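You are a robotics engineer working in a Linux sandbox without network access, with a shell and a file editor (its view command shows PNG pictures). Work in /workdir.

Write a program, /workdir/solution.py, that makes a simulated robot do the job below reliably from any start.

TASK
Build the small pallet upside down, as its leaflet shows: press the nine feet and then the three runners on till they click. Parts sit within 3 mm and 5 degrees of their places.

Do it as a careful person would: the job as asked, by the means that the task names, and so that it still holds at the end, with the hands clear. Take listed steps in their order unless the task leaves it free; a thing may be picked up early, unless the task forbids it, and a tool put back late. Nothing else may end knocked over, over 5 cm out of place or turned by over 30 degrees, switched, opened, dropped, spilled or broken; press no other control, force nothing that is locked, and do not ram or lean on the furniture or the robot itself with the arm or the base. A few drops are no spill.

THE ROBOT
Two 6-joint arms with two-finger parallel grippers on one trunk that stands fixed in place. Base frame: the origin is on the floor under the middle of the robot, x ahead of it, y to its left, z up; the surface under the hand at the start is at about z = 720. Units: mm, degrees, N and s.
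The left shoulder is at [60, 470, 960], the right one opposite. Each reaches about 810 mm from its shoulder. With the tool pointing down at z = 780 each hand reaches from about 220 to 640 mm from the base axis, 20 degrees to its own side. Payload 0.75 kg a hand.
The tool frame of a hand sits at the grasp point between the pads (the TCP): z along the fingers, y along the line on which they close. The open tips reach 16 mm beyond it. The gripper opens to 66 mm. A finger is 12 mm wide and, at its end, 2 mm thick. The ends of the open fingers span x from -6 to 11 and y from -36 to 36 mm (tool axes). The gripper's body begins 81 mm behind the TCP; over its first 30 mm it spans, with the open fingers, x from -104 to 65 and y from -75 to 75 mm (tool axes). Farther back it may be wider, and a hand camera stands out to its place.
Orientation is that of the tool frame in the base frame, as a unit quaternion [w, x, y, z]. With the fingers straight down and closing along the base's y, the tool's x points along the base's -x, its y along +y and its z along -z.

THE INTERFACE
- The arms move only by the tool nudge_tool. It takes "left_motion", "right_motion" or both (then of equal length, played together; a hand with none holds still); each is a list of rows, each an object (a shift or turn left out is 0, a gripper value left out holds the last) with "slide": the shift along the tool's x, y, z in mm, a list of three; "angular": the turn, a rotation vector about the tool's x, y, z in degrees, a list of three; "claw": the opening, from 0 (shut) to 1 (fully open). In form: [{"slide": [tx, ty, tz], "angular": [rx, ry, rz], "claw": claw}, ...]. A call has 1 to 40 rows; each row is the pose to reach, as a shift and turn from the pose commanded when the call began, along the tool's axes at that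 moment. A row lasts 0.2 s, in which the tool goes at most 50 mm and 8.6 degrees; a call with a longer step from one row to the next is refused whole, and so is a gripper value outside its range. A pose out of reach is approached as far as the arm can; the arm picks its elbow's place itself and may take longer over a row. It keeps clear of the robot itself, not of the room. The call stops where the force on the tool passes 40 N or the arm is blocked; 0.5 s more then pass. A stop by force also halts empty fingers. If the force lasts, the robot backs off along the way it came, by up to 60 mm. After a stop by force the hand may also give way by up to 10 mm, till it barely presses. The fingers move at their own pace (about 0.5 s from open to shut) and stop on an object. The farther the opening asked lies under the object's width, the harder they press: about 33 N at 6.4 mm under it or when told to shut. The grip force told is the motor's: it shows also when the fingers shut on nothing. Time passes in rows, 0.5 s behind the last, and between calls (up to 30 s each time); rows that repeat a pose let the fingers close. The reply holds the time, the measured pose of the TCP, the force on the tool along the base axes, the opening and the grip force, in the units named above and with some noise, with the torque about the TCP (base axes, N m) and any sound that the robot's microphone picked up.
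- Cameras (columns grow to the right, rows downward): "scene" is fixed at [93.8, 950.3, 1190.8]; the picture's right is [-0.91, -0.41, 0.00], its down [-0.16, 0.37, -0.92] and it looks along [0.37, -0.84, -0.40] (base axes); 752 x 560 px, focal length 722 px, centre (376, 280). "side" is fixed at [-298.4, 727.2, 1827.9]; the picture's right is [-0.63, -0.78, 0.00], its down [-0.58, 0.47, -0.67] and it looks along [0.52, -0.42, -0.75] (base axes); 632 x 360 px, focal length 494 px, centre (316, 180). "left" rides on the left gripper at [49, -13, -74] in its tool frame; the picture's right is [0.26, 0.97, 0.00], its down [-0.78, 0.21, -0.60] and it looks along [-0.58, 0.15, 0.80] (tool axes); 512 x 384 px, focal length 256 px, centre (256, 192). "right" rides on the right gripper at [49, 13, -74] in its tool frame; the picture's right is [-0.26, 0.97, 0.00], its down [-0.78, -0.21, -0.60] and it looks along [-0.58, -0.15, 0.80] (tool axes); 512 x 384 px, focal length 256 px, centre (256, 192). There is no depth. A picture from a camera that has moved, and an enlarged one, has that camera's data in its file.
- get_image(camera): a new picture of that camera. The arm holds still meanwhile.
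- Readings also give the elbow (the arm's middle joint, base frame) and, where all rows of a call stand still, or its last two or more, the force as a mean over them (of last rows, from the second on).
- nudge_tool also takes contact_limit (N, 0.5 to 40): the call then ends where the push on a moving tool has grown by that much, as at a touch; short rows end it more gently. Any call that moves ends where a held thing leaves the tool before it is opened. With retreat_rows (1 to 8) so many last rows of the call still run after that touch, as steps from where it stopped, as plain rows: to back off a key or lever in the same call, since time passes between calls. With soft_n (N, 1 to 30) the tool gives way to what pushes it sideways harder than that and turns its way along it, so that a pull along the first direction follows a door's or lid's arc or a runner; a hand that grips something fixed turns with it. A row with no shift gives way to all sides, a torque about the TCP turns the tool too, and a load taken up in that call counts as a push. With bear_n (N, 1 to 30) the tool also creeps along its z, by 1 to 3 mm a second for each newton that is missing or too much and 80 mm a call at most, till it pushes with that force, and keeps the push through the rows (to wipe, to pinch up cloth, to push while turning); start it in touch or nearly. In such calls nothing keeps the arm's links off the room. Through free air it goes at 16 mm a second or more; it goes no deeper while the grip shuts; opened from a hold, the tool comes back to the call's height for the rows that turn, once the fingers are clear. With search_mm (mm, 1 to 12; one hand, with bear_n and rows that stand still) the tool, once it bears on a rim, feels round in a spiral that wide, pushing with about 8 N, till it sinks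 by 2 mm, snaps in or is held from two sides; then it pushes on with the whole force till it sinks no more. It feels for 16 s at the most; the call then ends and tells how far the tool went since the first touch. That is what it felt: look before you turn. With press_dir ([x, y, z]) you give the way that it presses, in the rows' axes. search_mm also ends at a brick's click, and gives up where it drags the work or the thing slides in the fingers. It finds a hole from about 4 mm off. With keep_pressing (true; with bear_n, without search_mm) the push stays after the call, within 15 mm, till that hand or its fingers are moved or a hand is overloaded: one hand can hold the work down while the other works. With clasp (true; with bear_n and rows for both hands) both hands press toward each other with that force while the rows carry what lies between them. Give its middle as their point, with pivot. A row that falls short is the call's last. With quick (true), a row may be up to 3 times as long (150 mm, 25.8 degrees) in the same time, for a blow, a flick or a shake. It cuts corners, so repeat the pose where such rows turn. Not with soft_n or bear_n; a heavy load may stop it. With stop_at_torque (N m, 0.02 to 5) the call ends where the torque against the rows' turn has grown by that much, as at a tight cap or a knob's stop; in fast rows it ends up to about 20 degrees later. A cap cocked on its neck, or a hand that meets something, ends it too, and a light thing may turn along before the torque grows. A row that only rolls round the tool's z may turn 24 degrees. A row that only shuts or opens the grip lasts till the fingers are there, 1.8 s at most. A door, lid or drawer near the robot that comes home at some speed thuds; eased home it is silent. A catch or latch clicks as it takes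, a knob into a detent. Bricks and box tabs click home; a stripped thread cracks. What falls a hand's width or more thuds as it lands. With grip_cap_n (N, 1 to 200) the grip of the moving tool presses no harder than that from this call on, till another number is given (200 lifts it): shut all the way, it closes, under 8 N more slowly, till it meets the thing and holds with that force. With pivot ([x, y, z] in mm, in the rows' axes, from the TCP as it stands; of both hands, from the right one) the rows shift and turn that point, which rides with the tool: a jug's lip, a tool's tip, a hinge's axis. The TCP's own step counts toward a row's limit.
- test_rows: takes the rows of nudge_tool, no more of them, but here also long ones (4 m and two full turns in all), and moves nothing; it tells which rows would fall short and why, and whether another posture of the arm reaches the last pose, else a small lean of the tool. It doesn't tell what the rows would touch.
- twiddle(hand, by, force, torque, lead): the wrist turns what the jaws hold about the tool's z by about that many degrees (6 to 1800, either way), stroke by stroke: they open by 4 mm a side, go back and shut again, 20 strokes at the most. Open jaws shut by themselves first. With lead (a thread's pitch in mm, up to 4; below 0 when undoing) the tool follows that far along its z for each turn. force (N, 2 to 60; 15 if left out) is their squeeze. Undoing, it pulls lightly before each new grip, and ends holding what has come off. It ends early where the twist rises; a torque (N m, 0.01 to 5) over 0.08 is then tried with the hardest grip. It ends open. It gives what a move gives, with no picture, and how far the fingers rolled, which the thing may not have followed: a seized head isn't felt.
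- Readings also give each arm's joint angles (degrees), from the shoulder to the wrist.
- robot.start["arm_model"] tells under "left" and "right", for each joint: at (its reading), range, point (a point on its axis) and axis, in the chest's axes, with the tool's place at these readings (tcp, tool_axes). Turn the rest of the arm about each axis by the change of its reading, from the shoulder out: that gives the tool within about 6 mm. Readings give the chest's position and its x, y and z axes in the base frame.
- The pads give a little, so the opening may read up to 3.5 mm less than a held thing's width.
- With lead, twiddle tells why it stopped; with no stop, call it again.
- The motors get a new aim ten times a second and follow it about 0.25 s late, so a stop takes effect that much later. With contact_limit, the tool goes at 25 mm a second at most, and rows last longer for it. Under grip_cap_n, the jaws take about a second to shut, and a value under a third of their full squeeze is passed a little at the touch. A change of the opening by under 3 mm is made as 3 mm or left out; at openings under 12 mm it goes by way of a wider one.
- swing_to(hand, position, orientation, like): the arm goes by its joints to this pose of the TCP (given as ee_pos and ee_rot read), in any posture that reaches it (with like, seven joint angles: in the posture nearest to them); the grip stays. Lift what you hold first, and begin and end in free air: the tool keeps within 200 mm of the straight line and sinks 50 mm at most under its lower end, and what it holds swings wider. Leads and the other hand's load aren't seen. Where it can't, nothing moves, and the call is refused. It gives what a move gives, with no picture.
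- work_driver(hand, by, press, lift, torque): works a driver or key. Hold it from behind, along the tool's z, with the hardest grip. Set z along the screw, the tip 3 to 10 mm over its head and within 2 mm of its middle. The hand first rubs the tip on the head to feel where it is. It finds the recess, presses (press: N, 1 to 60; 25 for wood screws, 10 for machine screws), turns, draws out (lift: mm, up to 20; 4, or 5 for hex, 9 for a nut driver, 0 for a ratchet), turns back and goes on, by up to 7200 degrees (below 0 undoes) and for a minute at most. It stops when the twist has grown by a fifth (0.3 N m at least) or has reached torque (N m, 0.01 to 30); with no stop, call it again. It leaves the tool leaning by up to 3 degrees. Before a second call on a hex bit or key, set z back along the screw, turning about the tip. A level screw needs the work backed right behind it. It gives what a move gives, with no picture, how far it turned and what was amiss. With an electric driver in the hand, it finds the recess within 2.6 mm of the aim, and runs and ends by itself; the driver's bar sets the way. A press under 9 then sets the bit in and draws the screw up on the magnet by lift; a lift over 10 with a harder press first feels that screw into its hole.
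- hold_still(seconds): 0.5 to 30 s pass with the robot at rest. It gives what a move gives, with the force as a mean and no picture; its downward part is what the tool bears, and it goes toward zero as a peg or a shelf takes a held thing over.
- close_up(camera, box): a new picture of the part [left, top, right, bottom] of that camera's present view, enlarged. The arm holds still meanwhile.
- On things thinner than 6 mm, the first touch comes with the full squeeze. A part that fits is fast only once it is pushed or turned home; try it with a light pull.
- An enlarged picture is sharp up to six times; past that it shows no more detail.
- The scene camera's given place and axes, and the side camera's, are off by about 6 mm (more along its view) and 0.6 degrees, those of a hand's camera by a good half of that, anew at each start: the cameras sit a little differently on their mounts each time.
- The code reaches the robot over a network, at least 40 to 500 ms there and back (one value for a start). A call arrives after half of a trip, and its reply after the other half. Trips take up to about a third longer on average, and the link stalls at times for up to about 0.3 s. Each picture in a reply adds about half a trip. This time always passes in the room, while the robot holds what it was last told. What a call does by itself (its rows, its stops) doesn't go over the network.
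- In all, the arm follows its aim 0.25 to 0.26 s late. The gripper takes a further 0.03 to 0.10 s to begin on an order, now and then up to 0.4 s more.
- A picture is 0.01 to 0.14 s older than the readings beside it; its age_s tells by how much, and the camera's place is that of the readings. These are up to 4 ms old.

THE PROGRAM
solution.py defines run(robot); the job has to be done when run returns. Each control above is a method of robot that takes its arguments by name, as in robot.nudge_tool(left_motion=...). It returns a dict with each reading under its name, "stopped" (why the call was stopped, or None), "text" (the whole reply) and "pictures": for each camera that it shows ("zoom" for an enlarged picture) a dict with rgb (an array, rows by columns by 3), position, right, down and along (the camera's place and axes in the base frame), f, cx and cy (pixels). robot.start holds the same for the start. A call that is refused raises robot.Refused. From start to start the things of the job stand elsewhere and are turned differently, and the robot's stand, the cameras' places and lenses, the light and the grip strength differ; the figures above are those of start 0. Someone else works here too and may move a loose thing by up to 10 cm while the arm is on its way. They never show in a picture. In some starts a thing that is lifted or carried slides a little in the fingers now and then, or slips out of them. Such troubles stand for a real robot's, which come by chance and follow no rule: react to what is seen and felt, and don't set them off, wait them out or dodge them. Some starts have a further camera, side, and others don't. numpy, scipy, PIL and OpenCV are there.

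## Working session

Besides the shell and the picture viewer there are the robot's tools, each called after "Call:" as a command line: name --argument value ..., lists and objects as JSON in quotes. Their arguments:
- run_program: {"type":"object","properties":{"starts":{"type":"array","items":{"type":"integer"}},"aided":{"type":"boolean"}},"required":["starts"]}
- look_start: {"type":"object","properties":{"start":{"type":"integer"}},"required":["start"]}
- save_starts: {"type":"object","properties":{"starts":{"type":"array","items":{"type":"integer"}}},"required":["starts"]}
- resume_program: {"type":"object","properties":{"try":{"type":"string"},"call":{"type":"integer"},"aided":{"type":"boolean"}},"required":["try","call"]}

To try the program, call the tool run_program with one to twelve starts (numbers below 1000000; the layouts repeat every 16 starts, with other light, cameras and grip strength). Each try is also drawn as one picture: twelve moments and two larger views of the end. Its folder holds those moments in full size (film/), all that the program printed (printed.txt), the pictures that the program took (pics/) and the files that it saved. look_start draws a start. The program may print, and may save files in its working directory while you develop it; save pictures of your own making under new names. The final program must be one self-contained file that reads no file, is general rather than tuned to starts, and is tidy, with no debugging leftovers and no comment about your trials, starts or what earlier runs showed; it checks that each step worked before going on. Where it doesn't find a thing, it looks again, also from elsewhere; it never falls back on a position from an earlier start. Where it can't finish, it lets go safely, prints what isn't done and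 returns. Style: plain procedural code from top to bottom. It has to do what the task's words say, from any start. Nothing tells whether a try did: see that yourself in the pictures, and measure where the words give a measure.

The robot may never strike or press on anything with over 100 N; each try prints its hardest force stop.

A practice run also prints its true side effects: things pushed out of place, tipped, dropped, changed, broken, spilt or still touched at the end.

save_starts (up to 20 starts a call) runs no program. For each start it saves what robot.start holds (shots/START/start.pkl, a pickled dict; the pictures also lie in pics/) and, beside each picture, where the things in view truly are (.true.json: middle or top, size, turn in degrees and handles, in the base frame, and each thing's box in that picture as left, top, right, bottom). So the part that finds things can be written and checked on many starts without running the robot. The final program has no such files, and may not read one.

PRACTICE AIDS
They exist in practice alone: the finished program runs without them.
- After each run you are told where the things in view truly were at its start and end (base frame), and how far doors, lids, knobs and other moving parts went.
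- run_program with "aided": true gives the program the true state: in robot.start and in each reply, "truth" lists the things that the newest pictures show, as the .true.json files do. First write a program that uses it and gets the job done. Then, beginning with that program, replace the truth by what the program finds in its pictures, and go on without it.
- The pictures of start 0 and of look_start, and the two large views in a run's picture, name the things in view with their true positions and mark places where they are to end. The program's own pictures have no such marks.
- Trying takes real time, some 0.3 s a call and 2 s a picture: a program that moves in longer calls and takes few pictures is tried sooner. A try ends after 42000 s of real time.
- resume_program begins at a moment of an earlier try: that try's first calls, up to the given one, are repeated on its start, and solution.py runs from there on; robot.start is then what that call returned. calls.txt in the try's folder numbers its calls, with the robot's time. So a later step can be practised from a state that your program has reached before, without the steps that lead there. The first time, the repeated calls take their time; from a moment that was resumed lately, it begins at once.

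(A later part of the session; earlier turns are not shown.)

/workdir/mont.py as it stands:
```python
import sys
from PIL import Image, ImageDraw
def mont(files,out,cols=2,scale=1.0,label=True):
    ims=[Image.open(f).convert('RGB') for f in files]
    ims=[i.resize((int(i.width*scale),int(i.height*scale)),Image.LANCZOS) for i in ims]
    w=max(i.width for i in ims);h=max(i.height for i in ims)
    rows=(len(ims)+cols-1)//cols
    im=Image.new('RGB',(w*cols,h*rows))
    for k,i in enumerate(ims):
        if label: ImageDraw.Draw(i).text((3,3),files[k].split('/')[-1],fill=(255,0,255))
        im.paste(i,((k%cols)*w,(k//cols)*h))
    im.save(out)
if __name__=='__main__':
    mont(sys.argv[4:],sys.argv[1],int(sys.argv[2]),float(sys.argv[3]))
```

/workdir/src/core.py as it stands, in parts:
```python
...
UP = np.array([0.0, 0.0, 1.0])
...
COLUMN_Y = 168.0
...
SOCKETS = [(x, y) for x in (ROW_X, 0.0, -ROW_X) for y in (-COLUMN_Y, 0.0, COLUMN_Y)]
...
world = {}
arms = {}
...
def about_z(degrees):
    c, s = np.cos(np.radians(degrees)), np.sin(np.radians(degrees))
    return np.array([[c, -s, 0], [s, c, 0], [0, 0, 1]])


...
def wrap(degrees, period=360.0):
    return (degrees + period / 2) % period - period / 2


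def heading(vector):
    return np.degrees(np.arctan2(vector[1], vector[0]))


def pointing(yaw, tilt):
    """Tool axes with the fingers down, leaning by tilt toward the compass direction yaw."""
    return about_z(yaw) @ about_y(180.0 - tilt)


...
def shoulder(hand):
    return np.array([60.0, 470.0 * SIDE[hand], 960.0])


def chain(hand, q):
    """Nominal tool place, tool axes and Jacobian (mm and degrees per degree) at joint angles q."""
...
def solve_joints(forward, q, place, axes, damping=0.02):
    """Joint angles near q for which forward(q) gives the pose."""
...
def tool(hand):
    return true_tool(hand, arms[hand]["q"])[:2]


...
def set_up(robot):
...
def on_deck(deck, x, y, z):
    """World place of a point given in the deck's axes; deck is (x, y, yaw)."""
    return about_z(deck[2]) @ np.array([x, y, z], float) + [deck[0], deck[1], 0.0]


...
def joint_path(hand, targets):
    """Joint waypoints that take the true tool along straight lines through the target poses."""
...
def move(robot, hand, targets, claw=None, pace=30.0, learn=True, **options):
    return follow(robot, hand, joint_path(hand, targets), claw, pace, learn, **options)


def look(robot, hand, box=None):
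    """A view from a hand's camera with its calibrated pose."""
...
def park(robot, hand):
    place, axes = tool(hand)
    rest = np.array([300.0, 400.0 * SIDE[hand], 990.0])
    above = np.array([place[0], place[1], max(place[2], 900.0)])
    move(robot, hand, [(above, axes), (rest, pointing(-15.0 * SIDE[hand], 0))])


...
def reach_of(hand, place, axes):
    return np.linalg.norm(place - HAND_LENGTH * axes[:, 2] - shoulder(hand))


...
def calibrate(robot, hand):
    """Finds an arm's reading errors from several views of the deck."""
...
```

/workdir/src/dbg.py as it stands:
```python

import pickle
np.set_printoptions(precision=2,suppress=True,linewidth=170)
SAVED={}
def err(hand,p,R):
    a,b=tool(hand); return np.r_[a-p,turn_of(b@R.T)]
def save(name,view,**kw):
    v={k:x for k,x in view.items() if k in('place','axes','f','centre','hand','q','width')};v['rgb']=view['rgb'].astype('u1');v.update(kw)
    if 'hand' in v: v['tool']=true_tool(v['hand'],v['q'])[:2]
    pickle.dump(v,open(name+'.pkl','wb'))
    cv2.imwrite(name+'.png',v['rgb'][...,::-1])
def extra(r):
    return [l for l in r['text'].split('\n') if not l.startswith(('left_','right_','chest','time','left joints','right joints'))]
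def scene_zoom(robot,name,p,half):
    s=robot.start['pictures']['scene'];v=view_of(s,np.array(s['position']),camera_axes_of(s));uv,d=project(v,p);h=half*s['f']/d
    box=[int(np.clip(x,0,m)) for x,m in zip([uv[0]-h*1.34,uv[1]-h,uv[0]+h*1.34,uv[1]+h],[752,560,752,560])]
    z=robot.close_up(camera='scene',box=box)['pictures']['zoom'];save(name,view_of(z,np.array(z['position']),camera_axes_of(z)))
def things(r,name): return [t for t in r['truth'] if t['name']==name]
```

View /workdir/start0/pics/000_scene.png

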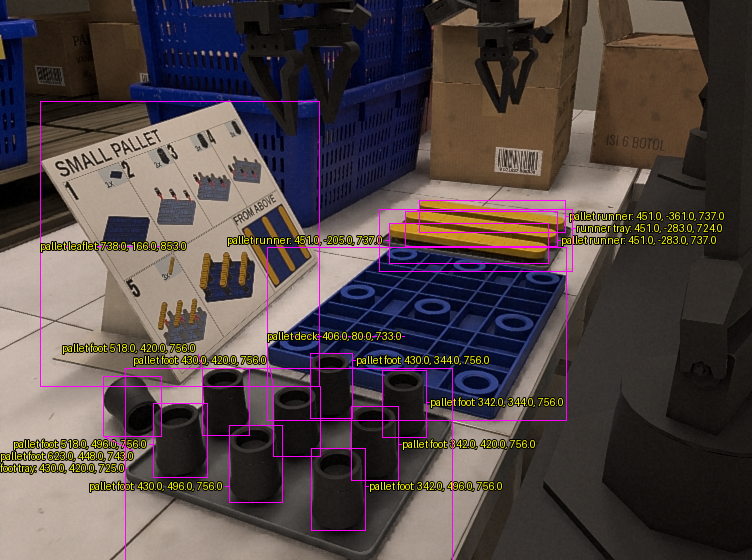

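```bash
cd /workdir && cat runs/007_start8/printed.txt | cut -c1-260; ls runs/002_start1; ls v | head -100
```

```text
left [ 0.31 -0.17  0.03 -1.09 -0.01 -0.87  2.35  1.38  1.08 -0.16 -0.25 -0.01 -1.23 -1.21 -0.59  0.22  0.12 -0.19] [0.39 0.22 0.5  0.76 0.39 0.99 0.61 0.6  0.69]
above [ 2.81 -0.1   2.53 -0.43 -0.35 -0.27]
above [-0.36 -1.08  2.74  0.   -0.27 -0.23]
at [-0.93 -0.78  1.36 -0.02 -0.08  0.15]
shut [-1.02 -0.84  0.57 -0.03 -0.11  0.14] 44.3 33.0
over [-2.67 -0.46 -8.59  0.53  0.64 -0.36]
over [-1.94 -0.56 -3.44 -0.29  0.3   0.04]
over [-0.39  1.8  -4.06  0.36  0.24  0.17]
over [ 0.42 -0.42 -0.48 -0.19  0.02 -0.16]
[{'name': 'pallet foot', 'centre': [563.0, 248.0, 785.0], 'size': [49.0, 49.0, 64.0], 'yaw': -101.0, 'tilt': 0, 'foot_top_z': [753.0, 817.0]}] [563.4 248.  746. ] [-4.3, 2.0, 2.8]
4.0 [ 0.54 -0.67  3.76 -0.22  0.06 -0.22] [-4.0, 1.8, 2.9] None []
0.0 [ 0.94 -0.79 -0.43 -0.23  0.01 -0.22] [-4.0, 1.9, 2.7] None []
-4.0 [ 0.96 -1.08 -3.85 -0.23  0.02 -0.24] [-4.6, 2.4, 3.8] None []
-8.0 [ 1.39 -1.1  -4.23 -0.29 -0.09 -0.21] [-7.4, 4.0, 7.8] None []
-12.0 [  1.56  -1.08 -10.22  -0.25  -0.06  -0.28] [-7.9, 3.7, 5.4] None []
-16.0 [  2.11  -1.3  -10.45  -0.3   -0.15  -0.32] [-9.7, 4.6, 9.5] None []
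-20.0 [  3.51  -1.77 -10.54  -0.51  -0.58  -0.3 ] [-9.6, 3.3, 11.9] None []
-24.0 [  4.78  -2.47 -10.45  -0.69  -0.85  -0.24] [-14.2, 4.9, 17.4] None []
-28.0 [  6.96  -3.49 -10.83  -0.94  -1.32  -0.19] [-8.4, 3.9, 18.6] None []
-32.0 [  8.11  -4.02 -11.73  -1.05  -1.62  -0.23] [-11.8, 5.5, 20.8] None ['heard: snap']
-36.0 [  9.52  -4.48 -11.84  -1.23  -1.94  -0.25] [-15.0, 6.0, 23.7] None []
-40.0 [ 10.42  -5.17 -12.25  -1.35  -2.24  -0.33] [-13.7, 6.9, 24.7] None []
-44.0 [ 11.83  -5.71 -12.35  -1.5   -2.59  -0.33] [-17.0, 7.7, 27.4] None []
-48.0 [ 13.34  -6.23 -12.94  -1.68  -3.02  -0.31] [-16.6, 6.7, 29.2] None []
[{'name': 'pallet foot', 'centre': [576.0, 241.0, 766.0], 'size': [49.0, 49.0, 64.0], 'yaw': -102.0, 'tilt': 0, 'foot_top_z': [734.0, 798.0]}] [{'name': 'pallet deck', 'centre': [453.0, 77.0, 733.0], 'size': [400.0, 300.0, 26.0], 'yaw': -92.0, 'tilt': 0, 'foot
open [  4.28  -0.79 -45.7   -0.31  -0.28  -0.38] [-0.8, 0.0, 3.1] []
up [-3.97  2.67 24.13  0.71  2.05 -0.26] [-0.7, 0.4, -5.3] []
swing [-0.81  0.46 -2.54] 67.6 []
[{'name': 'pallet foot', 'centre': [575.0, 242.0, 766.0], 'size': [49.0, 49.0, 64.0], 'yaw': -101.0, 'tilt': 0, 'foot_top_z': [734.0, 798.0]}] [-0.05 -0.62 -0.26  0.09 -0.01  0.12]
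above [ 0.84 -1.81  0.12 -0.01  0.01  0.21]
above [-1.04  1.48  0.2  -0.03  0.19  0.57]
at [-1.73  0.7  -2.1  -0.24  0.65  0.35]
shut [-0.3   0.07 -2.13 -0.31  0.22  0.15] 45.4 33.2
over [-2.33  1.82 -9.49  0.84  0.43  0.28]
over [-0.06 -0.12 -2.58  0.12 -0.21  0.27]
over [ 0.1   0.15 -1.75  0.08 -0.33  0.21]
over [ 0.26  2.16 -3.14  0.14  0.22  0.17]
[{'name': 'pallet foot', 'centre': [564.0, 82.0, 783.0], 'size': [49.0, 49.0, 64.0], 'yaw': -128.0, 'tilt': 0, 'foot_top_z': [751.0, 815.0]}, {'name': 'pallet foot', 'centre': [575.0, 242.0, 766.0], 'size': [49.0, 49.0, 64.0], 'yaw': -101.0, 'tilt': 0, 'foot_t
bear 5 [ 2.96  0.48 -0.13 -0.36 -0.47  0.12] [-9.8, 7.9, 8.1] None []
bear 15 [ 8.66 -5.95 -4.34 -1.56 -1.92 -0.12] [-7.2, 3.6, 16.1] None []
bear 30 [ 14.99 -11.31 -15.06  -2.9   -3.36   0.03] [-17.1, 12.8, 29.5] None ['heard: snap']
[{'name': 'pallet foot', 'centre': [578.0, 68.0, 766.0], 'size': [49.0, 49.0, 64.0], 'yaw': -131.0, 'tilt': 0, 'foot_top_z': [734.0, 798.0]}, {'name': 'pallet foot', 'centre': [584.0, 236.0, 766.0], 'size': [49.0, 49.0, 64.0], 'yaw': -102.0, 'tilt': 0, 'foot_t
open [  8.75  -7.9  -40.08  -1.42  -2.04  -0.75] [-4.1, 1.9, 15.1] []
up [-1.23  6.24  8.92  1.19  1.97 -0.01] [5.0, -4.5, -5.8] []
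swing [-0.87  1.06 -3.77] 95.5 []
[{'name': 'pallet foot', 'centre': [570.0, 78.0, 766.0], 'size': [49.0, 49.0, 64.0], 'yaw': -130.0, 'tilt': 0, 'foot_top_z': [734.0, 798.0]}, {'name': 'pallet foot', 'centre': [572.0, 246.0, 766.0], 'size': [49.0, 49.0, 64.0], 'yaw': -100.0, 'tilt': 0, 'foot_t
above [ 3.24  1.61  5.7   0.07 -0.75 -0.33]
above [ 1.61  1.44  4.18  0.04 -0.57  0.1 ]
at [-0.52 -0.83 -0.64  0.09  0.13  0.12]
shut [-0.19 -1.04 -1.01  0.01  0.01 -0.01] 44.6 32.9
over [ 0.05 -0.29 -5.48  0.4   0.49 -0.39]
over [-1.06 -1.02 -1.68 -0.11  0.24 -0.15]
over [-0.06  0.42 -0.02 -0.21  0.    0.22]
over [-0.75  0.91 -0.18  0.29  0.11  0.29]
[{'name': 'pallet foot', 'centre': [444.0, 249.0, 786.0], 'size': [49.0, 49.0, 64.0], 'yaw': -134.0, 'tilt': 0, 'foot_top_z': [754.0, 818.0]}, {'name': 'pallet foot', 'centre': [570.0, 78.0, 766.0], 'size': [49.0, 49.0, 64.0], 'yaw': -130.0, 'tilt': 0, 'foot_t
search [  8.6   -2.57 -12.96  -0.12  -1.23   0.16] [2.7, -2.0, 6.1] stopped in row 3 (left hand): it sank and bears again, or is held from two sides; the commanded pose is now the measured one ['the left tool went since the first touch: [8.4, -2.7, -12.7]', 'h
[{'name': 'pallet foot', 'centre': [453.0, 246.0, 766.0], 'size': [49.0, 49.0, 64.0], 'yaw': -133.0, 'tilt': 0, 'foot_top_z': [734.0, 798.0]}, {'name': 'pallet foot', 'centre': [570.0, 77.0, 766.0], 'size': [49.0, 49.0, 64.0], 'yaw': -130.0, 'tilt': 0, 'foot_t
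open [  9.03  -2.77 -12.99  -0.16  -1.39   0.12] [3.4, -1.0, 0.6] []
up [ 2.61  1.89 71.33  0.83  0.22  0.33] [0.4, -1.4, -5.2] []
swing [-0.08  0.41 -1.18] 132.4 []
[{'name': 'pallet foot', 'centre': [453.0, 246.0, 766.0], 'size': [49.0, 49.0, 64.0], 'yaw': -133.0, 'tilt': 0, 'foot_top_z': [734.0, 798.0]}, {'name': 'pallet foot', 'centre': [570.0, 77.0, 766.0], 'size': [49.0, 49.0, 64.0], 'yaw': -130.0, 'tilt': 0, 'foot_t
calls.txt
film
film.png
pics
printed.txt
solution.py
z0.png
z1.png
z2.png
z3.png
z4.png
z5.png
z6.png
z7.png
a.png
b.png
sc0.png
sc1.png
sc2.png
sc3.png
```

```bash
cd /workdir && python3 mont.py v/a.png 3 0.6 runs/002_start1/z{0,1,2,3,4,5}.png && python3 - <<'E'
import json,numpy as np
for s in range(16):
    import glob
    T={}
    for f in glob.glob(f'shots/{s}/pics/*.true.json'):
        d=json.load(open(f)); 
        d=d if isinstance(d,list) else d.get('things',d)
        for t in d: T[(t['name'],tuple(t['centre']))]=t
    dk=[t for t in T.values() if t['name']=='pallet deck'][0]
    print(s,'deck',dk['centre'][:2],dk['yaw']+90,'tray',[(t['centre'][:2],t['yaw']) for t in T.values() if t['name']=='foot tray'],'rt',[(t['centre'][:2],t['yaw']) for t in T.values() if t['name']=='runner tray'],'lying',[(t['centre'],t['tilt']) for t in T.values() if t['name']=='pallet foot' and t['tilt']>5],'leaf',[(t['centre'][:2],t['yaw']) for t in T.values() if t['name']=='pallet leaflet'])
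E
```

```text
0 deck [406.0, 80.0] 0.0 tray [([430.0, 420.0], -90.0)] rt [([451.0, -283.0], -90.0)] lying [([623.0, 448.0, 743.0], 93)] leaf [([738.0, 166.0], -85.0)]
1 deck [456.0, 75.0] -2.0 tray [([430.0, 420.0], -90.0)] rt [([438.0, -275.0], -91.0)] lying [([274.0, 515.0, 743.0], 93), ([606.0, 423.0, 743.0], 93)] leaf [([735.0, 112.0], -90.0)]
2 deck [420.0, 74.0] -1.0 tray [([428.0, 415.0], -92.0)] rt [([442.0, -283.0], -81.0)] lying [] leaf [([753.0, 100.0], -90.0)]
3 deck [445.0, 130.0] 0.0 tray [([422.0, 471.0], -91.0)] rt [([435.0, -246.0], -103.0)] lying [] leaf []
4 deck [446.0, 75.0] 2.0 tray [([430.0, 420.0], -90.0)] rt [([463.0, -284.0], -80.0)] lying [([628.0, 337.0, 743.0], 93)] leaf []
5 deck [445.0, 80.0] 0.0 tray [([418.0, 433.0], -91.0)] rt [([423.0, -280.0], -91.0)] lying [([516.0, 476.0, 747.0], 93), ([600.0, 364.0, 743.0], 93)] leaf [([740.0, 114.0], -89.0)]
6 deck [476.0, 26.0] -3.0 tray [([441.0, 378.0], -94.0)] rt [([428.0, -334.0], -89.0)] lying [([650.0, 332.0, 743.0], 93)] leaf [([750.0, 60.0], -90.0)]
7 deck [489.0, 76.0] -2.0 tray [([480.0, 420.0], -90.0)] rt [([490.0, -278.0], -88.0)] lying [([309.0, 534.0, 743.0], 93), ([650.0, 377.0, 743.0], 93)] leaf []
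8 deck [445.0, 80.0] 0.0 tray [([457.0, 427.0], -96.0)] rt [([446.0, -265.0], -88.0)] lying [] leaf []
9 deck [482.0, 125.0] 1.0 tray [([480.0, 470.0], -90.0)] rt [([465.0, -226.0], -86.0)] lying [([658.0, 453.0, 743.0], 93)] leaf []
10 deck [514.0, -26.0] -1.0 tray [([530.0, 320.0], -90.0)] rt [([541.0, -394.0], -101.0)] lying [([727.0, 358.0, 743.0], 93)] leaf []
11 deck [466.0, -23.0] 1.0 tray [([471.0, 326.0], -90.0)] rt [([518.0, -373.0], -82.0)] lying [([577.0, 410.0, 747.0], 93), ([643.0, 307.0, 743.0], 93)] leaf []
12 deck [492.0, -32.0] 0.0 tray [([480.0, 320.0], -90.0)] rt [([458.0, -381.0], -90.0)] lying [([565.0, 334.0, 747.0], 94), ([698.0, 191.0, 743.0], 93)] leaf []
13 deck [452.0, 77.0] 1.0 tray [([430.0, 420.0], -90.0)] rt [] lying [] leaf []
14 deck [445.0, 80.0] 0.0 tray [([426.0, 420.0], -93.0)] rt [([408.0, -256.0], -90.0)] lying [([607.0, 381.0, 743.0], 93)] leaf []
15 deck [497.0, 80.0] 0.0 tray [([484.0, 410.0], -90.0)] rt [([469.0, -289.0], -89.0)] lying [([591.0, 487.0, 749.0], 88), ([655.0, 354.0, 743.0], 93)] leaf []
```

View /workdir/v/a.png

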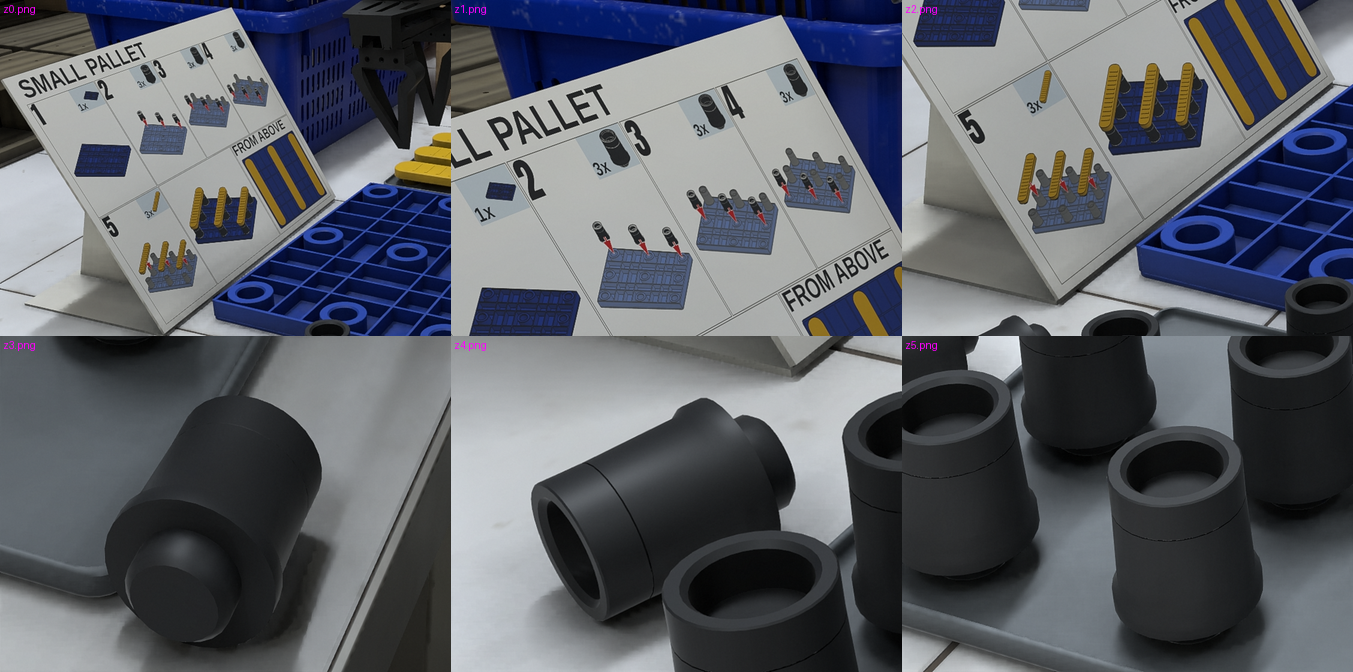

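```bash
cd /workdir && cat > src/exp3.py <<'E'

STIFFNESS = np.array([43.0, 265.0, 227.0, 10.4, 37.0, 10.4])
LOG=[]
_send=send
def send(robot,hand,poses,claw=None,**o):
    r=_send(robot,hand,poses,claw,**o)
    a=arms[hand]
    qc=solve_joints(lambda x:chain(hand,x),a['q'],*a['aim'],damping=1e-4)
    LOG.append(dict(hand=hand,q=a['q'].copy(),qc=qc,F=r[hand+'_wrist_force'],T=r[hand+'_wrist_torque'],stopped=r['stopped']))
    if extra(r): print('   >>',extra(r))
    return r
def pushing(hand,q,force):
    torque=np.degrees(chain(hand,q)[2][:3].T@force)/1000
    return np.degrees(torque/STIFFNESS)
def press(robot,h,t,R,forces=(6,12,17,22,27,32),snaps=1):
    a=arms[h]
    qs=joint_path(h,[(t,R)])[-1]
    heard=0
    for f in forces:
        aim=qs+a['bias']+pushing(h,qs,-f*UP)
        r=send(robot,h,[chain(h,aim)[:2]]*2)
        print('  press',f,err(h,t,R),r[h+'_wrist_force'],r[h+'_wrist_torque'])
        heard+=r['text'].count('snap')
        if heard>=snaps or r['stopped']: break
    a['lead'][:]=0
    r=send(robot,h,[chain(h,a['q']+a['bias']*0)[:2]]*2);print('  relax',err(h,t,R),r[h+'_wrist_force'])
    return r
def opened(robot,h,claw=1):
    return send(robot,h,[arms[h]['aim']]*2,claw=claw)
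def truth(robot,name):
    r=robot.get_image(camera='scene');return things(r,name)
def brief(ts): return [(t['centre'],t['yaw'],t['tilt']) for t in ts]
def tilt_for(h,p,least=10):
    for t in range(least,60):
        if reach_of(h,p,pointing(heading(p-shoulder(h)),t))<588: return t
    return 99
def rise(robot,h,z=880):
    p,R=tool(h)
    move(robot,h,[(np.r_[p[:2],max(z,p[2])],R)],learn=False)
def approach(robot,h,t,R,steps,claw=None):
    p,R0=tool(h)
    move(robot,h,[(np.r_[p[:2],max(p[2],885)],R0),(np.r_[t[:2],max(885,t[2]+steps[0]+25)],R),(t+[0,0,steps[0]],R)],claw=claw)
    for z in steps[1:]:
        move(robot,h,[(t+[0,0,z],R)],pace=15)
    print('  approach',err(h,t+[0,0,steps[-1]],R))
def pick(robot,h,g,R,claw=1):
    approach(robot,h,g,R,(55,40,0),claw)
    r=opened(robot,h,0);print('  shut',err(h,g,R),r[h+'_grip_width'])
    return tool(h)
def run(robot):
  try:
    set_up(robot)
    dk=things(robot.start,'pallet deck')[0]
    world['deck']=np.array(dk['centre'][:2]+[dk['yaw']+90])
    park(robot,'right');calibrate(robot,'left');park(robot,'left');calibrate(robot,'right');park(robot,'right')
    for k,roll in enumerate((0,90)):
        p=np.array([400,300,850.]);move(robot,'left',[(p,pointing(20-roll,0))]);scene_zoom(robot,f'grip{k}',p+[0,0,80],140);print('grip',tool('left'))
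    feet=sorted([np.array(t['centre']) for t in things(robot.start,'pallet foot') if t['tilt']==0],key=lambda c:c[0]+.1*c[1])
    for n,(sx,sy) in enumerate(SOCKETS):
        dk=truth(robot,'pallet deck')[0];deck=np.array(dk['centre'][:2]+[dk['yaw']+90]);print('SOCKET',sx,sy,'deck',deck)
        s=on_deck(deck,sx,sy,734);f=np.r_[feet[n][:2],724];h='left'
        if tilt_for(h,s+[0,0,46])>42:
            c=min([on_deck(deck,-59.15,y,730) for y in (-105,-63,63,105)],key=lambda c:abs(c[1]))
            tilt=tilt_for(h,c+[0,0,46])
            tp,tR=pick(robot,h,f+[0,0,46],pointing(heading(f-shoulder(h)),tilt));fi=tR.T@(f-tp);fi[1]=0
            R=pointing(heading(c-shoulder(h)),tilt);t=c-R@fi
            approach(robot,h,t,R,(35,25,18,6,-1))
            opened(robot,h);rise(robot,h);park(robot,h)
            ts=[x for x in truth(robot,'pallet foot') if np.hypot(*(x['centre'][:2]-c[:2]))<40];print('  relay',c,brief(ts))
            f=np.array(ts[0]['centre'])-[0,0,32] if ts else c;h='right'
        tilt=max(tilt_for(h,s+[0,0,46],15 if sx>0 else 10),tilt_for(h,f+[0,0,46]));print('  hand',h,'tilt',tilt)
        tp,tR=pick(robot,h,f+[0,0,46],pointing(heading(f-shoulder(h)),tilt));fi=tR.T@(f-tp);fi[1]=0
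        R=pointing(heading(s-shoulder(h)),tilt);t=s-R@fi
        approach(robot,h,t,R,(37,28,20))
        save(f'f{n}_over',look(robot,h),deck=deck)
        move(robot,h,[(t+[0,0,2],R)],pace=10,learn=False);print('  in',err(h,t,R))
        press(robot,h,t,R)
        opened(robot,h);print('  open',err(h,t,R));rise(robot,h)
        if h=='right' or sy==COLUMN_Y and False: park(robot,h)
        print('  ->',s,brief([x for x in truth(robot,'pallet foot') if np.hypot(*(x['centre'][:2]-s[:2]))<40]))
    park(robot,'left')
    rs=sorted(truth(robot,'pallet runner'),key=lambda t:-t['centre'][1])
    for n,sy in enumerate((-COLUMN_Y,0,COLUMN_Y)):
        dk=truth(robot,'pallet deck')[0];deck=np.array(dk['centre'][:2]+[dk['yaw']+90]);print('RUNNER',sy,'deck',deck,rs[n])
        s=on_deck(deck,0,sy,812);h='right';top=np.r_[rs[n]['centre'][:2],750];yaw=wrap(rs[n]['yaw']+90,180)
        off=0;tilt=15
        if reach_of(h,s,pointing(deck[2],25))>590:
            c=min([on_deck(deck,0,y,756) for y in (-105,-63,63,105)],key=lambda c:abs(c[1]))
            off=-40;tilt=20
            tp,tR=pick(robot,h,top+about_z(yaw)@[off,0,-1],pointing(yaw,tilt),.9);fi=tR.T@(top-tp);fi[1]=0
            R=pointing(deck[2],tilt);t=c-R@fi
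            approach(robot,h,t,R,(80,35,25,18,6,-1));save(f'r{n}_relay',look(robot,h));print(brief(truth(robot,'pallet runner')));scene_zoom(robot,f'r{n}_relay_scene',c,170)
            opened(robot,h,.9);rise(robot,h);park(robot,h)
            ts=[x for x in truth(robot,'pallet runner') if np.hypot(*(x['centre'][:2]-c[:2]))<40];print('  relay',c,brief(ts))
            top=np.array(ts[0]['centre'])+[0,0,13];yaw=wrap(ts[0]['yaw']+90,180);h='left'
        tp,tR=pick(robot,h,top+about_z(yaw)@[off,0,-1],pointing(yaw,tilt),.9);fi=tR.T@(top-tp);fi[1]=0
        R=pointing(deck[2],tilt);t=s-R@fi
        approach(robot,h,t,R,(37,28,20))
        save(f'r{n}_over',look(robot,h),deck=deck);print(brief(truth(robot,'pallet runner')));scene_zoom(robot,f'r{n}_over_scene',s,170)
        move(robot,h,[(t+[0,0,2],R)],pace=10,learn=False);print('  in',err(h,t,R))
        press(robot,h,t,R,snaps=3)
        opened(robot,h,.9);print('  open',err(h,t,R));rise(robot,h,900);scene_zoom(robot,f'r{n}_done_scene',s,170);park(robot,h)
        print('  ->',s,brief(truth(robot,'pallet runner')))
  finally:
    pickle.dump(LOG,open('log.pkl','wb'))
E
cat src/core.py src/dbg.py src/exp3.py > solution.py; python3 -c "import solution"
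```

```text
(no output)
```

Call:
run_program --starts '[8]' --aided true

```text
start 8: the program ran to its end; ended at 481 s after 334 calls; force stops 0; side effects: none; picture: runs/008_start8/film.png
truly, at the start (base frame, mm): pallet deck middle [445.0, 80.0, 733.0], turned -90.0 degrees; pallet foot middle [378.0, 512.0, 756.0], turned -96.0 degrees; pallet foot middle [369.0, 436.0, 756.0], turned -96.0 degrees; pallet foot middle [361.0, 361.0, 756.0], turned -96.0 degrees; pallet foot middle [465.0, 502.0, 756.0], turned -96.0 degrees; pallet foot middle [457.0, 427.0, 756.0], turned -96.0 degrees; pallet foot middle [448.0, 351.0, 756.0], turned -96.0 degrees; pallet foot middle [552.0, 492.0, 756.0], turned -96.0 degrees; pallet foot middle [544.0, 417.0, 756.0], turned -96.0 degrees; pallet foot middle [535.0, 341.0, 756.0], turned -96.0 degrees; pallet runner middle [443.0, -187.0, 737.0], turned -88.0 degrees; pallet runner middle [446.0, -265.0, 737.0], turned -88.0 degrees; pallet runner middle [449.0, -343.0, 737.0], turned -88.0 degrees; foot tray middle [457.0, 427.0, 725.0], turned -96.0 degrees; runner tray middle [446.0, -265.0, 724.0], turned -88.0 degrees
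truly, at the end (base frame, mm): pallet deck middle [425.0, 44.0, 733.0], turned -88.0 degrees; pallet foot middle [537.0, 216.0, 766.0], turned -126.0 degrees; pallet foot middle [543.0, 48.0, 766.0], turned -125.0 degrees; pallet foot middle [549.0, -120.0, 766.0], turned -147.0 degrees; pallet foot middle [419.0, 212.0, 766.0], turned -126.0 degrees; pallet foot middle [425.0, 44.0, 766.0], turned -133.0 degrees; pallet foot middle [431.0, -124.0, 766.0], turned -133.0 degrees; pallet foot middle [301.0, 207.0, 767.0], turned -136.0 degrees; pallet foot middle [307.0, 40.0, 766.0], turned -143.0 degrees; pallet foot middle [526.0, 342.0, 756.0], turned -96.0 degrees; pallet runner middle [431.0, -124.0, 799.0], turned -88.0 degrees; pallet runner middle [438.0, -65.0, 744.0], turned -88.0 degrees; pallet runner middle [434.0, -17.0, 744.0], turned -88.0 degrees; foot tray middle [457.0, 426.0, 725.0], turned -96.0 degrees; runner tray middle [447.0, -268.0, 724.0], turned -88.0 degrees; left full carton flap middle [534.0, -605.0, 1122.0], turned to 243.0 degrees (shut 0.0, open 190.0)
truly, parts that move: left full carton flap turns from 0 (shut) to 190 (open) degrees: 243 at the start, 243 to 243 on the way, 243 at the end; barcode reader clear key slides from 0 (shut) to 2 (open) mm: -0 at the start, -0 to -0 on the way, -0 at the end
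-2.9, 2.3] [0.2, 0.07, -0.01]
  press 12 [-9.12  3.34 -9.34 -0.28  2.4   1.91] [0.8, 0.5, 1.9] [-0.03, -0.05, -0.12]
  press 17 [-15.3    6.54 -16.56   0.37   4.11   2.66] [-2.5, 3.7, 2.3] [-0.18, -0.16, -0.09]
  press 22 [-19.79   8.11 -21.37   0.4    5.28   3.31] [0.0, -2.2, 3.5] [0.18, 0.06, -0.05]
  press 27 [-24.08   9.32 -27.88   0.67   6.51   3.87] [0.0, -1.9, 2.9] [-0.04, -0.08, -0.09]
  press 32 [-29.45  13.33 -35.67   1.25   7.87   4.79] [0.6, 0.9, 2.6] [-0.16, -0.05, -0.04]
  relax [-26.04  16.06 -35.54   1.63   7.43   4.66] [-0.5, 0.2, 0.7]
  open [-25.86  16.16 -35.53   1.63   7.42   4.67]
  -> [425.  94. 812.] [([426.0, -107.0, 799.0], -89.0, 0), ([429.0, -46.0, 744.0], -89.0, 0), ([449.0, -343.0, 737.0], -88.0, 0)]
RUNNER 168.0 deck [422.  61.   1.] {'name': 'pallet runner', 'centre': [449.0, -343.0, 737.0], 'size': [48.0, 288.0, 26.0], 'yaw': -88.0, 'tilt': 0, 'foot_top_z': [724.0, 750.0]}
  approach [-1.77  0.96 -2.21  0.32  0.41  0.2 ]
  shut [-1.26  1.01 -2.64  0.3   0.34  0.13] 47.2
  approach [ 3.24  6.19 23.67  1.34 -1.2   0.48]
[([426.0, -107.0, 799.0], -89.0, 0), ([431.0, -40.0, 746.0], -89.0, 5), ([427.0, 4.0, 765.0], -89.0, 2)]
   >> ["right hand out of reach, approached as far as the arm can: row 1 (row 1: the arm can't take that pose from this posture; short by 0.0 mm and 4.0 degrees)"]
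  relay [423.1   -1.99 756.  ] [([429.0, 3.0, 751.0], -88.0, 19)]
  approach [ 3.26 -2.13 11.42 -0.5  -0.59  0.28]
  shut [ 9.48 -0.11 11.96 -0.43 -1.33  0.25] 0.0
  approach [ 0.43 -0.21  0.14 -0.29  0.04  0.15]
[([431.0, -124.0, 799.0], -88.0, 0), ([438.0, -65.0, 744.0], -88.0, 0), ([434.0, -17.0, 744.0], -88.0, 0)]
  in [-1.85  0.5   2.54  0.26  0.05 -0.12]
  press 6 [-3.98  0.29  0.63 -0.21  0.59  0.83] [0.8, -0.5, 2.0] [-0.05, -0.07, -0.03]
  press 12 [-6.67  2.14 -3.95  0.16  1.4   1.51] [0.7, -1.1, 2.1] [-0.13, -0.05, -0.09]
  press 17 [-12.49   4.84  -9.08   0.28   2.63   2.06] [1.2, -1.8, 3.1] [0.04, -0.02, 0.0]
  press 22 [-15.02   6.94 -14.48   0.82   3.46   2.74] [0.8, 0.1, 2.9] [-0.13, -0.11, -0.12]
  press 27 [-20.07   8.93 -19.54   0.8    4.58   3.67] [1.0, 0.0, 2.9] [-0.08, -0.11, -0.07]
  press 32 [-24.59  12.   -25.17   1.39   5.75   4.44] [-0.6, 0.1, 2.1] [-0.12, -0.14, -0.09]
  relax [-21.22  14.84 -24.9    1.57   5.42   4.41] [-4.8, 3.1, 2.8]
  open [-20.94  14.29 -24.9    1.35   5.32   4.58]
  -> [419.07 228.97 812.  ] [([431.0, -124.0, 799.0], -88.0, 0), ([438.0, -65.0, 744.0], -88.0, 0), ([434.0, -17.0, 744.0], -88.0, 0)]
```

```bash
cd /workdir; cut -c1-230 runs/008_start8/printed.txt | head -170
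```

```text
left [ 0.28 -0.23  0.04 -1.09  0.02 -0.86  2.62  1.35  1.6  -0.15 -0.26 -0.02 -1.12 -1.59 -0.35  0.21  0.12 -0.15] [0.58 0.51 0.38 0.98 0.52 1.27 0.49 0.77 0.81]
right [-0.22  0.06  0.13  0.65  1.72  2.01  1.32 -0.83  1.34  0.22 -0.28  0.05  4.35 -0.15 -0.23 -0.07 -0.14 -0.26] [0.55 0.14 0.29 0.56 0.2  0.98 0.37 0.59 0.29]
grip (array([400.23, 302.26, 851.14]), array([[-0.94, -0.34,  0.  ],
       [-0.34,  0.94, -0.  ],
       [-0.  , -0.  , -1.  ]]))
grip (array([402.08, 298.15, 849.86]), array([[-0.34,  0.94,  0.01],
       [ 0.94,  0.34,  0.  ],
       [-0.  ,  0.01, -1.  ]]))
SOCKET 118.4 -168.0 deck [445.  80.   0.]
  approach [ 1.13  0.93 -0.09 -0.1   0.15  0.16]
  shut [ 1.04  1.18 -0.63 -0.08  0.19  0.18] 44.6
  approach [ 1.4   0.46  1.19 -0.36 -0.4   0.1 ]
  relay [385.85  17.   730.  ] [([387.0, 18.0, 762.0], -131.0, 0)]
  hand right tilt 15
  approach [-0.45  0.8  -0.6  -0.09  0.28 -0.27]
  shut [-0.18  1.01 -2.06  0.19  0.18 -0.1 ] 44.6
  approach [ 1.02 -0.47  1.58  0.   -0.15 -0.11]
  in [ 0.61  0.94  6.66  0.38 -0.37  0.1 ]
  press 6 [-0.86  0.03  1.87  0.08  0.02  0.04] [-0.3, -0.7, 1.9] [0.27, -0.23, -0.01]
  press 12 [-3.16 -1.24  1.69 -0.35  0.75 -0.01] [-7.1, -5.6, 7.1] [0.23, -0.38, 0.05]
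  press 17 [-3.11 -1.26  1.48 -0.32  0.71 -0.07] [15.4, 10.3, 12.5] [0.08, 0.02, 0.0]
  press 22 [-4.72 -2.13  1.34 -0.62  1.29  0.12] [0.4, -1.0, 15.3] [0.16, -0.32, -0.06]
   >> ['heard: snap']
  press 27 [-5.71 -2.66  0.03 -0.74  1.39  0.01] [14.5, 10.9, 20.2] [0.26, -0.08, -0.01]
  relax [-6.28 -3.07  0.43 -0.71  1.45  0.14] [-3.2, -2.0, -0.8]
  open [-7.11 -3.36 -0.46 -0.67  1.68  0.14]
  -> [563.4 -88.  734. ] [([558.0, -91.0, 766.0], -150.0, 0)]
SOCKET 118.4 0.0 deck [442.  78.  -1.]
  hand left tilt 15
  approach [-0.2  -2.48  0.02 -0.29 -0.02 -0.2 ]
  shut [-0.49 -2.79 -0.52 -0.29  0.03 -0.08] 45.0
  approach [ 2.57  1.91  1.71  0.24 -0.51  0.52]
  in [0.79 0.27 1.29 0.07 0.19 0.09]
  press 6 [ 0.82  0.36  0.99  0.2   0.05 -0.01] [-2.7, 1.6, 8.2] [-0.31, -0.14, 0.02]
  press 12 [ 0.31  0.54  0.88  0.3   0.03 -0.06] [15.2, -12.1, 10.9] [-0.05, 0.15, -0.05]
  press 17 [-0.19  0.94  0.69  0.38 -0.    0.04] [18.1, -13.9, 15.1] [-0.14, 0.25, 0.03]
   >> ['heard: snap']
  press 22 [-1.12  2.16 -0.78  0.57  0.22  0.07] [12.8, -8.7, 18.4] [-0.37, -0.1, -0.02]
  relax [ 0.02  1.22 -0.92  0.87  0.52  0.06] [-16.5, 13.6, 4.7]
  open [-0.99  1.74 -3.83  0.9   0.68  0.  ]
  -> [560.38  75.93 734.  ] [([559.0, 78.0, 766.0], -128.0, 0)]
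SOCKET 118.4 168.0 deck [441.  79.  -1.]
  hand left tilt 15
  approach [ 1.2  -1.06  0.36 -0.26 -0.    0.17]
  shut [ 1.12 -0.99 -0.15 -0.25  0.01  0.18] 44.6
  approach [ 0.9   0.25 -0.78  0.21 -0.36 -0.06]
  in [-0.72  0.19  1.68  0.12 -0.4  -0.09]
  press 6 [-1.02  0.29  1.27  0.12 -0.4  -0.09] [4.6, -2.7, 4.1] [-0.1, -0.05, 0.0]
  press 12 [-1.43  0.77  1.09  0.22 -0.24 -0.09] [10.2, -3.9, 7.6] [-0.14, -0.13, -0.02]
  press 17 [-3.42  1.55  0.78  0.49  0.35 -0.04] [6.2, -2.0, 10.8] [-0.27, -0.36, 0.0]
  press 22 [-3.37  1.65  0.79  0.56  0.31 -0.08] [10.8, -5.4, 15.7] [-0.24, -0.15, 0.03]
   >> ['heard: snap']
  press 27 [-4.92  2.78 -0.83  0.82  0.73  0.02] [13.9, -5.2, 21.3] [-0.24, 0.14, -0.04]
  relax [-4.89  2.67 -0.77  0.78  0.67 -0.04] [0.6, -1.1, 7.4]
  open [-4.93  2.57 -0.7   0.73  0.7  -0.  ]
  -> [562.31 244.91 734.  ] [([556.0, 248.0, 766.0], -128.0, 0)]
SOCKET 0.0 -168.0 deck [438.  80.   0.]
  hand left tilt 26
  approach [-1.48  1.04 -1.69  0.05  0.14  0.1 ]
  shut [-1.32  1.24 -2.02  0.01  0.24  0.02] 45.0
  approach [-0.04  1.43 -5.21  0.42  0.11  0.05]
  in [ 0.69  0.56  7.32 -0.55 -0.42  0.18]
  press 6 [ 0.81  0.72  7.31 -0.59 -0.35  0.24] [-1.8, 2.0, 4.5] [-0.32, -0.27, 0.01]
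  press 12 [-2.82  5.35  1.87  0.91  0.57  0.12] [1.4, -1.2, 6.0] [-0.24, -0.13, -0.01]
  press 17 [-3.62  6.76  0.63  1.18  0.73  0.11] [12.1, -18.6, 12.3] [0.13, 0.04, -0.02]
   >> ['heard: snap']
  press 22 [-4.91  8.84 -0.92  1.98  1.1  -0.03] [5.3, -8.1, 16.4] [-0.07, -0.05, 0.0]
  relax [-5.1   8.7  -0.81  2.05  1.    0.16] [-6.6, 8.9, 2.7]
  open [-5.19  8.45 -0.72  1.92  1.16  0.24]
  -> [438. -88. 734.] [([432.0, -79.0, 766.0], -136.0, 0)]
SOCKET 0.0 0.0 deck [434.  89.  -1.]
  hand left tilt 10
  approach [ 1.33 -1.1   3.28 -0.03 -0.59 -0.09]
  shut [ 1.86 -1.69  2.69 -0.07 -0.69 -0.4 ] 44.3
  approach [-0.54  0.89 -2.09  0.22 -0.26 -0.18]
  in [-0.27  0.34  1.19  0.26 -0.15 -0.14]
  press 6 [-0.11  0.4   0.88  0.07 -0.1   0.02] [6.7, -6.7, 7.2] [0.17, 0.16, -0.04]
  press 12 [-0.07  0.65  0.93  0.1  -0.13  0.  ] [6.7, -7.7, 9.7] [-0.25, -0.12, 0.01]
  press 17 [-0.24  0.88  0.88  0.03 -0.1  -0.07] [11.2, -12.3, 12.4] [0.12, 0.03, -0.02]
  press 22 [-1.03  2.08  0.77  0.3   0.07 -0.06] [3.7, -7.0, 14.9] [-0.41, -0.28, 0.02]
   >> ['heard: snap']
  press 27 [-2.4   3.6  -0.72  0.55  0.21 -0.1 ] [14.2, -14.7, 19.5] [0.02, 0.14, 0.02]
  relax [-2.52  3.39 -0.6   0.51  0.07 -0.08] [2.5, -2.6, 5.1]
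  open [-2.52  3.39 -0.6   0.51  0.07 -0.08]
  -> [434.  89. 734.] [([432.0, 92.0, 766.0], -136.0, 0)]
SOCKET 0.0 168.0 deck [432.  92.  -1.]
  hand left tilt 10
  approach [-0.   -0.96  1.05  0.02 -0.28 -0.05]
  shut [-0.28 -0.93  0.17  0.05 -0.15 -0.1 ] 44.3
  approach [-0.57 -0.17  0.71  0.11  0.    0.23]
  in [ 0.16  0.36  4.51 -0.11 -0.12  0.22]
  press 6 [ 0.15  0.36  4.42 -0.1  -0.12  0.22] [-2.2, 0.9, 9.7] [0.03, 0.03, 0.0]
  press 12 [ 0.06  0.45  4.33 -0.13 -0.08  0.14] [0.7, -1.9, 13.7] [0.1, 0.13, -0.02]
   >> ['heard: snap']
  press 17 [-0.6   0.63  3.4   0.12 -0.12 -0.02] [2.3, -3.5, 18.0] [-0.12, 0.16, -0.02]
  relax [-0.62  0.5   3.49  0.13 -0.14  0.17] [-1.9, -0.3, 4.4]
  open [-0.92  0.65  3.6   0.23 -0.04  0.14]
  -> [434.93 259.97 734.  ] [([434.0, 260.0, 766.0], -129.0, 0)]
SOCKET -118.4 -168.0 deck [432.  92.  -1.]
  hand left tilt 10
  approach [-3.38  1.38 -3.98  0.29  0.57 -0.03]
  shut [-2.5   0.73 -4.14  0.08  0.37  0.1 ] 45.0
   >> ['stopped in row 9 (left hand): the held thing left the tool; the commanded pose is now the measured one']
  approach [ 2.22  1.31 -2.37  0.24 -0.41 -0.14]
  in [ 1.15  0.31  4.49  0.1  -0.48 -0.3 ]
  press 6 [-0.1   2.74 -0.33  0.55 -0.2  -0.34] [-5.3, 11.3, 1.8] [-0.14, -0.12, -0.03]
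  press 12 [-1.99  7.81 -8.63  2.05  0.44 -0.18] [-1.0, 0.6, 2.3] [0.07, 0.0, 0.03]
  press 17 [ -3.03  10.81 -12.82   2.74   0.75  -0.23] [-0.2, 0.7, 6.0] [0.05, 0.01, 0.02]
  press 22 [ -2.94  10.85 -12.86   2.46   0.64  -0.22] [2.5, -6.1, 10.4] [-0.07, -0.08, 0.02]
  press 27 [ -3.06  11.62 -12.92   2.68   0.7   -0.22] [5.1, -11.6, 14.0] [0.27, 0.18, 0.03]
  press 32 [ -3.04  11.67 -12.92   2.77   0.57  -0.23] [3.0, -8.4, 17.9] [-0.13, 0.03, 0.04]
  relax [ -3.11  12.11 -12.92   3.03   0.27  -0.49] [1.3, -9.3, 8.7]
  open [ -2.01  12.4  -12.74   2.93   0.25  -0.36]
  -> [310.69 -73.91 734.  ] []
SOCKET -118.4 0.0 deck [432.  92.  -1.]
  hand left tilt 10
  approach [ 0.84 -0.98  0.93  0.05  0.04  0.16]
  shut [ 0.75 -0.96  0.41 -0.13  0.1   0.24] 44.6
  approach [ 0.63  0.05 -0.56  0.05 -0.06 -0.2 ]
  in [ 1.1  -1.12  6.62 -0.37 -0.1   0.12]
  press 6 [ 0.65 -0.03  2.38 -0.19  0.07 -0.02] [0.7, -3.2, 4.0] [0.16, 0.15, -0.04]
  press 12 [-0.22  0.76  0.27 -0.02  0.11 -0.14] [0.3, -2.4, 6.9] [-0.27, -0.23, -0.02]
  press 17 [-0.24  0.84  0.17 -0.03  0.15 -0.1 ] [3.7, -9.7, 12.2] [0.04, 0.16, 0.0]
  press 22 [-0.21  1.03  0.08  0.02  0.13 -0.13] [7.1, -13.9, 13.6] [0.0, 0.07, 0.03]
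   >> ['heard: snap']
  press 27 [-1.09  2.81 -0.94  0.29  0.19 -0.32] [6.5, -13.5, 18.0] [-0.17, -0.08, -0.1]
  relax [-1.2   2.48 -0.86  0.27  0.06 -0.19] [-3.7, -0.6, 6.2]
  open [-1.31  2.6  -0.77  0.33  0.11 -0.18]
  -> [313.62  94.07 734.  ] [([312.0, 97.0, 766.0], -147.0, 0)]
SOCKET -118.4 168.0 deck [430.  94.  -1.]
  hand left tilt 10
  approach [-0.56 -3.34 -1.39 -0.6  -0.02  0.31]
  shut [-0.92 -2.19 -2.23 -0.41 -0.03 -0.04] 45.0
  approach [ 1.17  0.61  0.94  0.   -0.21 -0.39]
  in [0.72 0.12 2.36 0.13 0.08 0.62]
  press 6 [ 0.88 -0.05  1.81  0.2   0.01 -0.03] [-1.2, -1.4, 4.4] [0.15, 0.19, -0.03]
  press 12 [ 0.09  0.67  0.54  0.16  0.08 -0.12] [3.0, -3.3, 4.2] [0.09, 0.12, -0.04]
  press 17 [0.   0.86 0.05 0.25 0.1  0.47] [1.3, -0.8, 7.7] [-0.37, -0.15, 0.02]
  press 22 [-1.34  2.2  -0.58  0.62  0.52  0.16] [0.9, -3.9, 9.3] [-0.46, -0.26, -0.06]
  press 27 [-1.42  2.29 -0.59  0.63  0.53  0.16] [6.7, -6.9, 12.5] [-0.29, -0.02, -0.04]
  press 32 [-1.9   2.91 -0.7   0.63  0.8   0.27] [6.7, -6.1, 14.8] [-0.51, -0.22, -0.06]
  relax [-1.43  2.5  -0.45  0.63  0.65  0.26] [-4.1, -1.6, 4.5]
  open [-0.97  2.56 -0.33  0.78  0.46  0.52]
  -> [314.55 264.04 734.  ] [([314.0, 267.0, 767.0], -138.0, 0)]
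RUNNER -168.0 deck [429.  96.  -1.] {'name': 'pallet runner', 'centre': [443.0, -187.0, 737.0], 'size': [48.0, 288.0, 26.0], 'yaw': -88.0, 'tilt': 0, 'foot_top_z': [724.0, 750.0]}
  approach [-0.29  0.19 -1.13 -0.4   0.34 -0.07]
  shut [ 0.71  0.93 -1.04 -0.09  0.16 -0.02] 47.2
  approach [-0.14  0.7  -0.32  0.1  -0.1   0.19]
[([427.0, -72.0, 819.0], -91.0, 1), ([446.0, -265.0, 737.0], -88.0, 0), ([449.0, -343.0, 737.0], -88.0, 0)]
  in [-1.41  0.39  4.63  0.23 -0.24  0.22]
  press 6 [-3.05 -0.19  1.83  0.48  0.71 -0.34] [-2.6, -4.7, 0.5] [0.22, -0.18, 0.04]
  press 12 [-3.72 -0.45  1.36  0.6   1.08 -0.59] [6.5, 5.0, 6.8] [0.1, -0.3, 0.18]
  press 17 [-4.3  -0.92  0.82  0.84  1.54 -0.64] [9.5, 7.2, 11.9] [0.07, -0.36, 0.24]
   >> ['heard: snap']
  press 22 [-7.13 -1.59 -0.49  0.99  2.61 -1.39] [7.7, 5.6, 13.5] [-0.28, -0.12, 0.13]
  press 27 [-7.34 -1.67 -0.69  1.17  2.89 -1.52] [5.5, 1.0, 18.8] [0.06, -0.4, 0.33]
  press 32 [-7.67 -1.72 -0.92  1.34  3.2  -1.8 ] [11.8, 5.6, 24.4] [0.04, -0.24, 0.47]
  relax [-8.2  -2.02 -0.62  1.22  3.54 -1.95] [-10.1, -13.4, -0.9]
  open [-7.31 -0.88 -0.43  1.54  3.37 -2.05]
  -> [426.07 -71.97 812.  ] [([419.0, -74.0, 799.0], -92.0, 0), ([446.0, -265.0, 737.0], -88.0, 0), ([449.0, -343.0, 737.0], -88.0, 0)]
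RUNNER 0 deck [425.  94.  -2.] {'name': 'pallet runner', 'centre': [446.0, -265.0, 737.0], 'size': [48.0, 288.0, 26.0], 'yaw': -88.0, 'tilt': 0, 'foot_top_z': [724.0, 750.0]}
  approach [-3.11 -0.06 -1.14  0.08  0.51 -0.03]
  shut [-1.58  0.14 -1.54  0.39  0.35 -0.16] 47.2
  approach [ 2.18 -0.26  9.61  0.19 -0.51 -0.69]
[([419.0, -85.0, 799.0], -91.0, 0), ([424.0, -12.0, 754.0], -92.0, 5), ([449.0, -343.0, 737.0], -88.0, 0)]
  relay [421.34 -10.94 756.  ] [([422.0, -25.0, 751.0], -90.0, 20)]
  approach [ 8.88  0.51 13.27 -0.33 -0.84 -0.07]
  shut [10.31  1.29 11.77 -0.45 -1.14  0.3 ] 0.0
  approach [-0.74  0.28 -1.35  0.17  0.17 -0.04]
[([426.0, -107.0, 799.0], -89.0, 0), ([429.0, -46.0, 744.0], -89.0, 0), ([449.0, -343.0, 737.0], -88.0, 0)]
```

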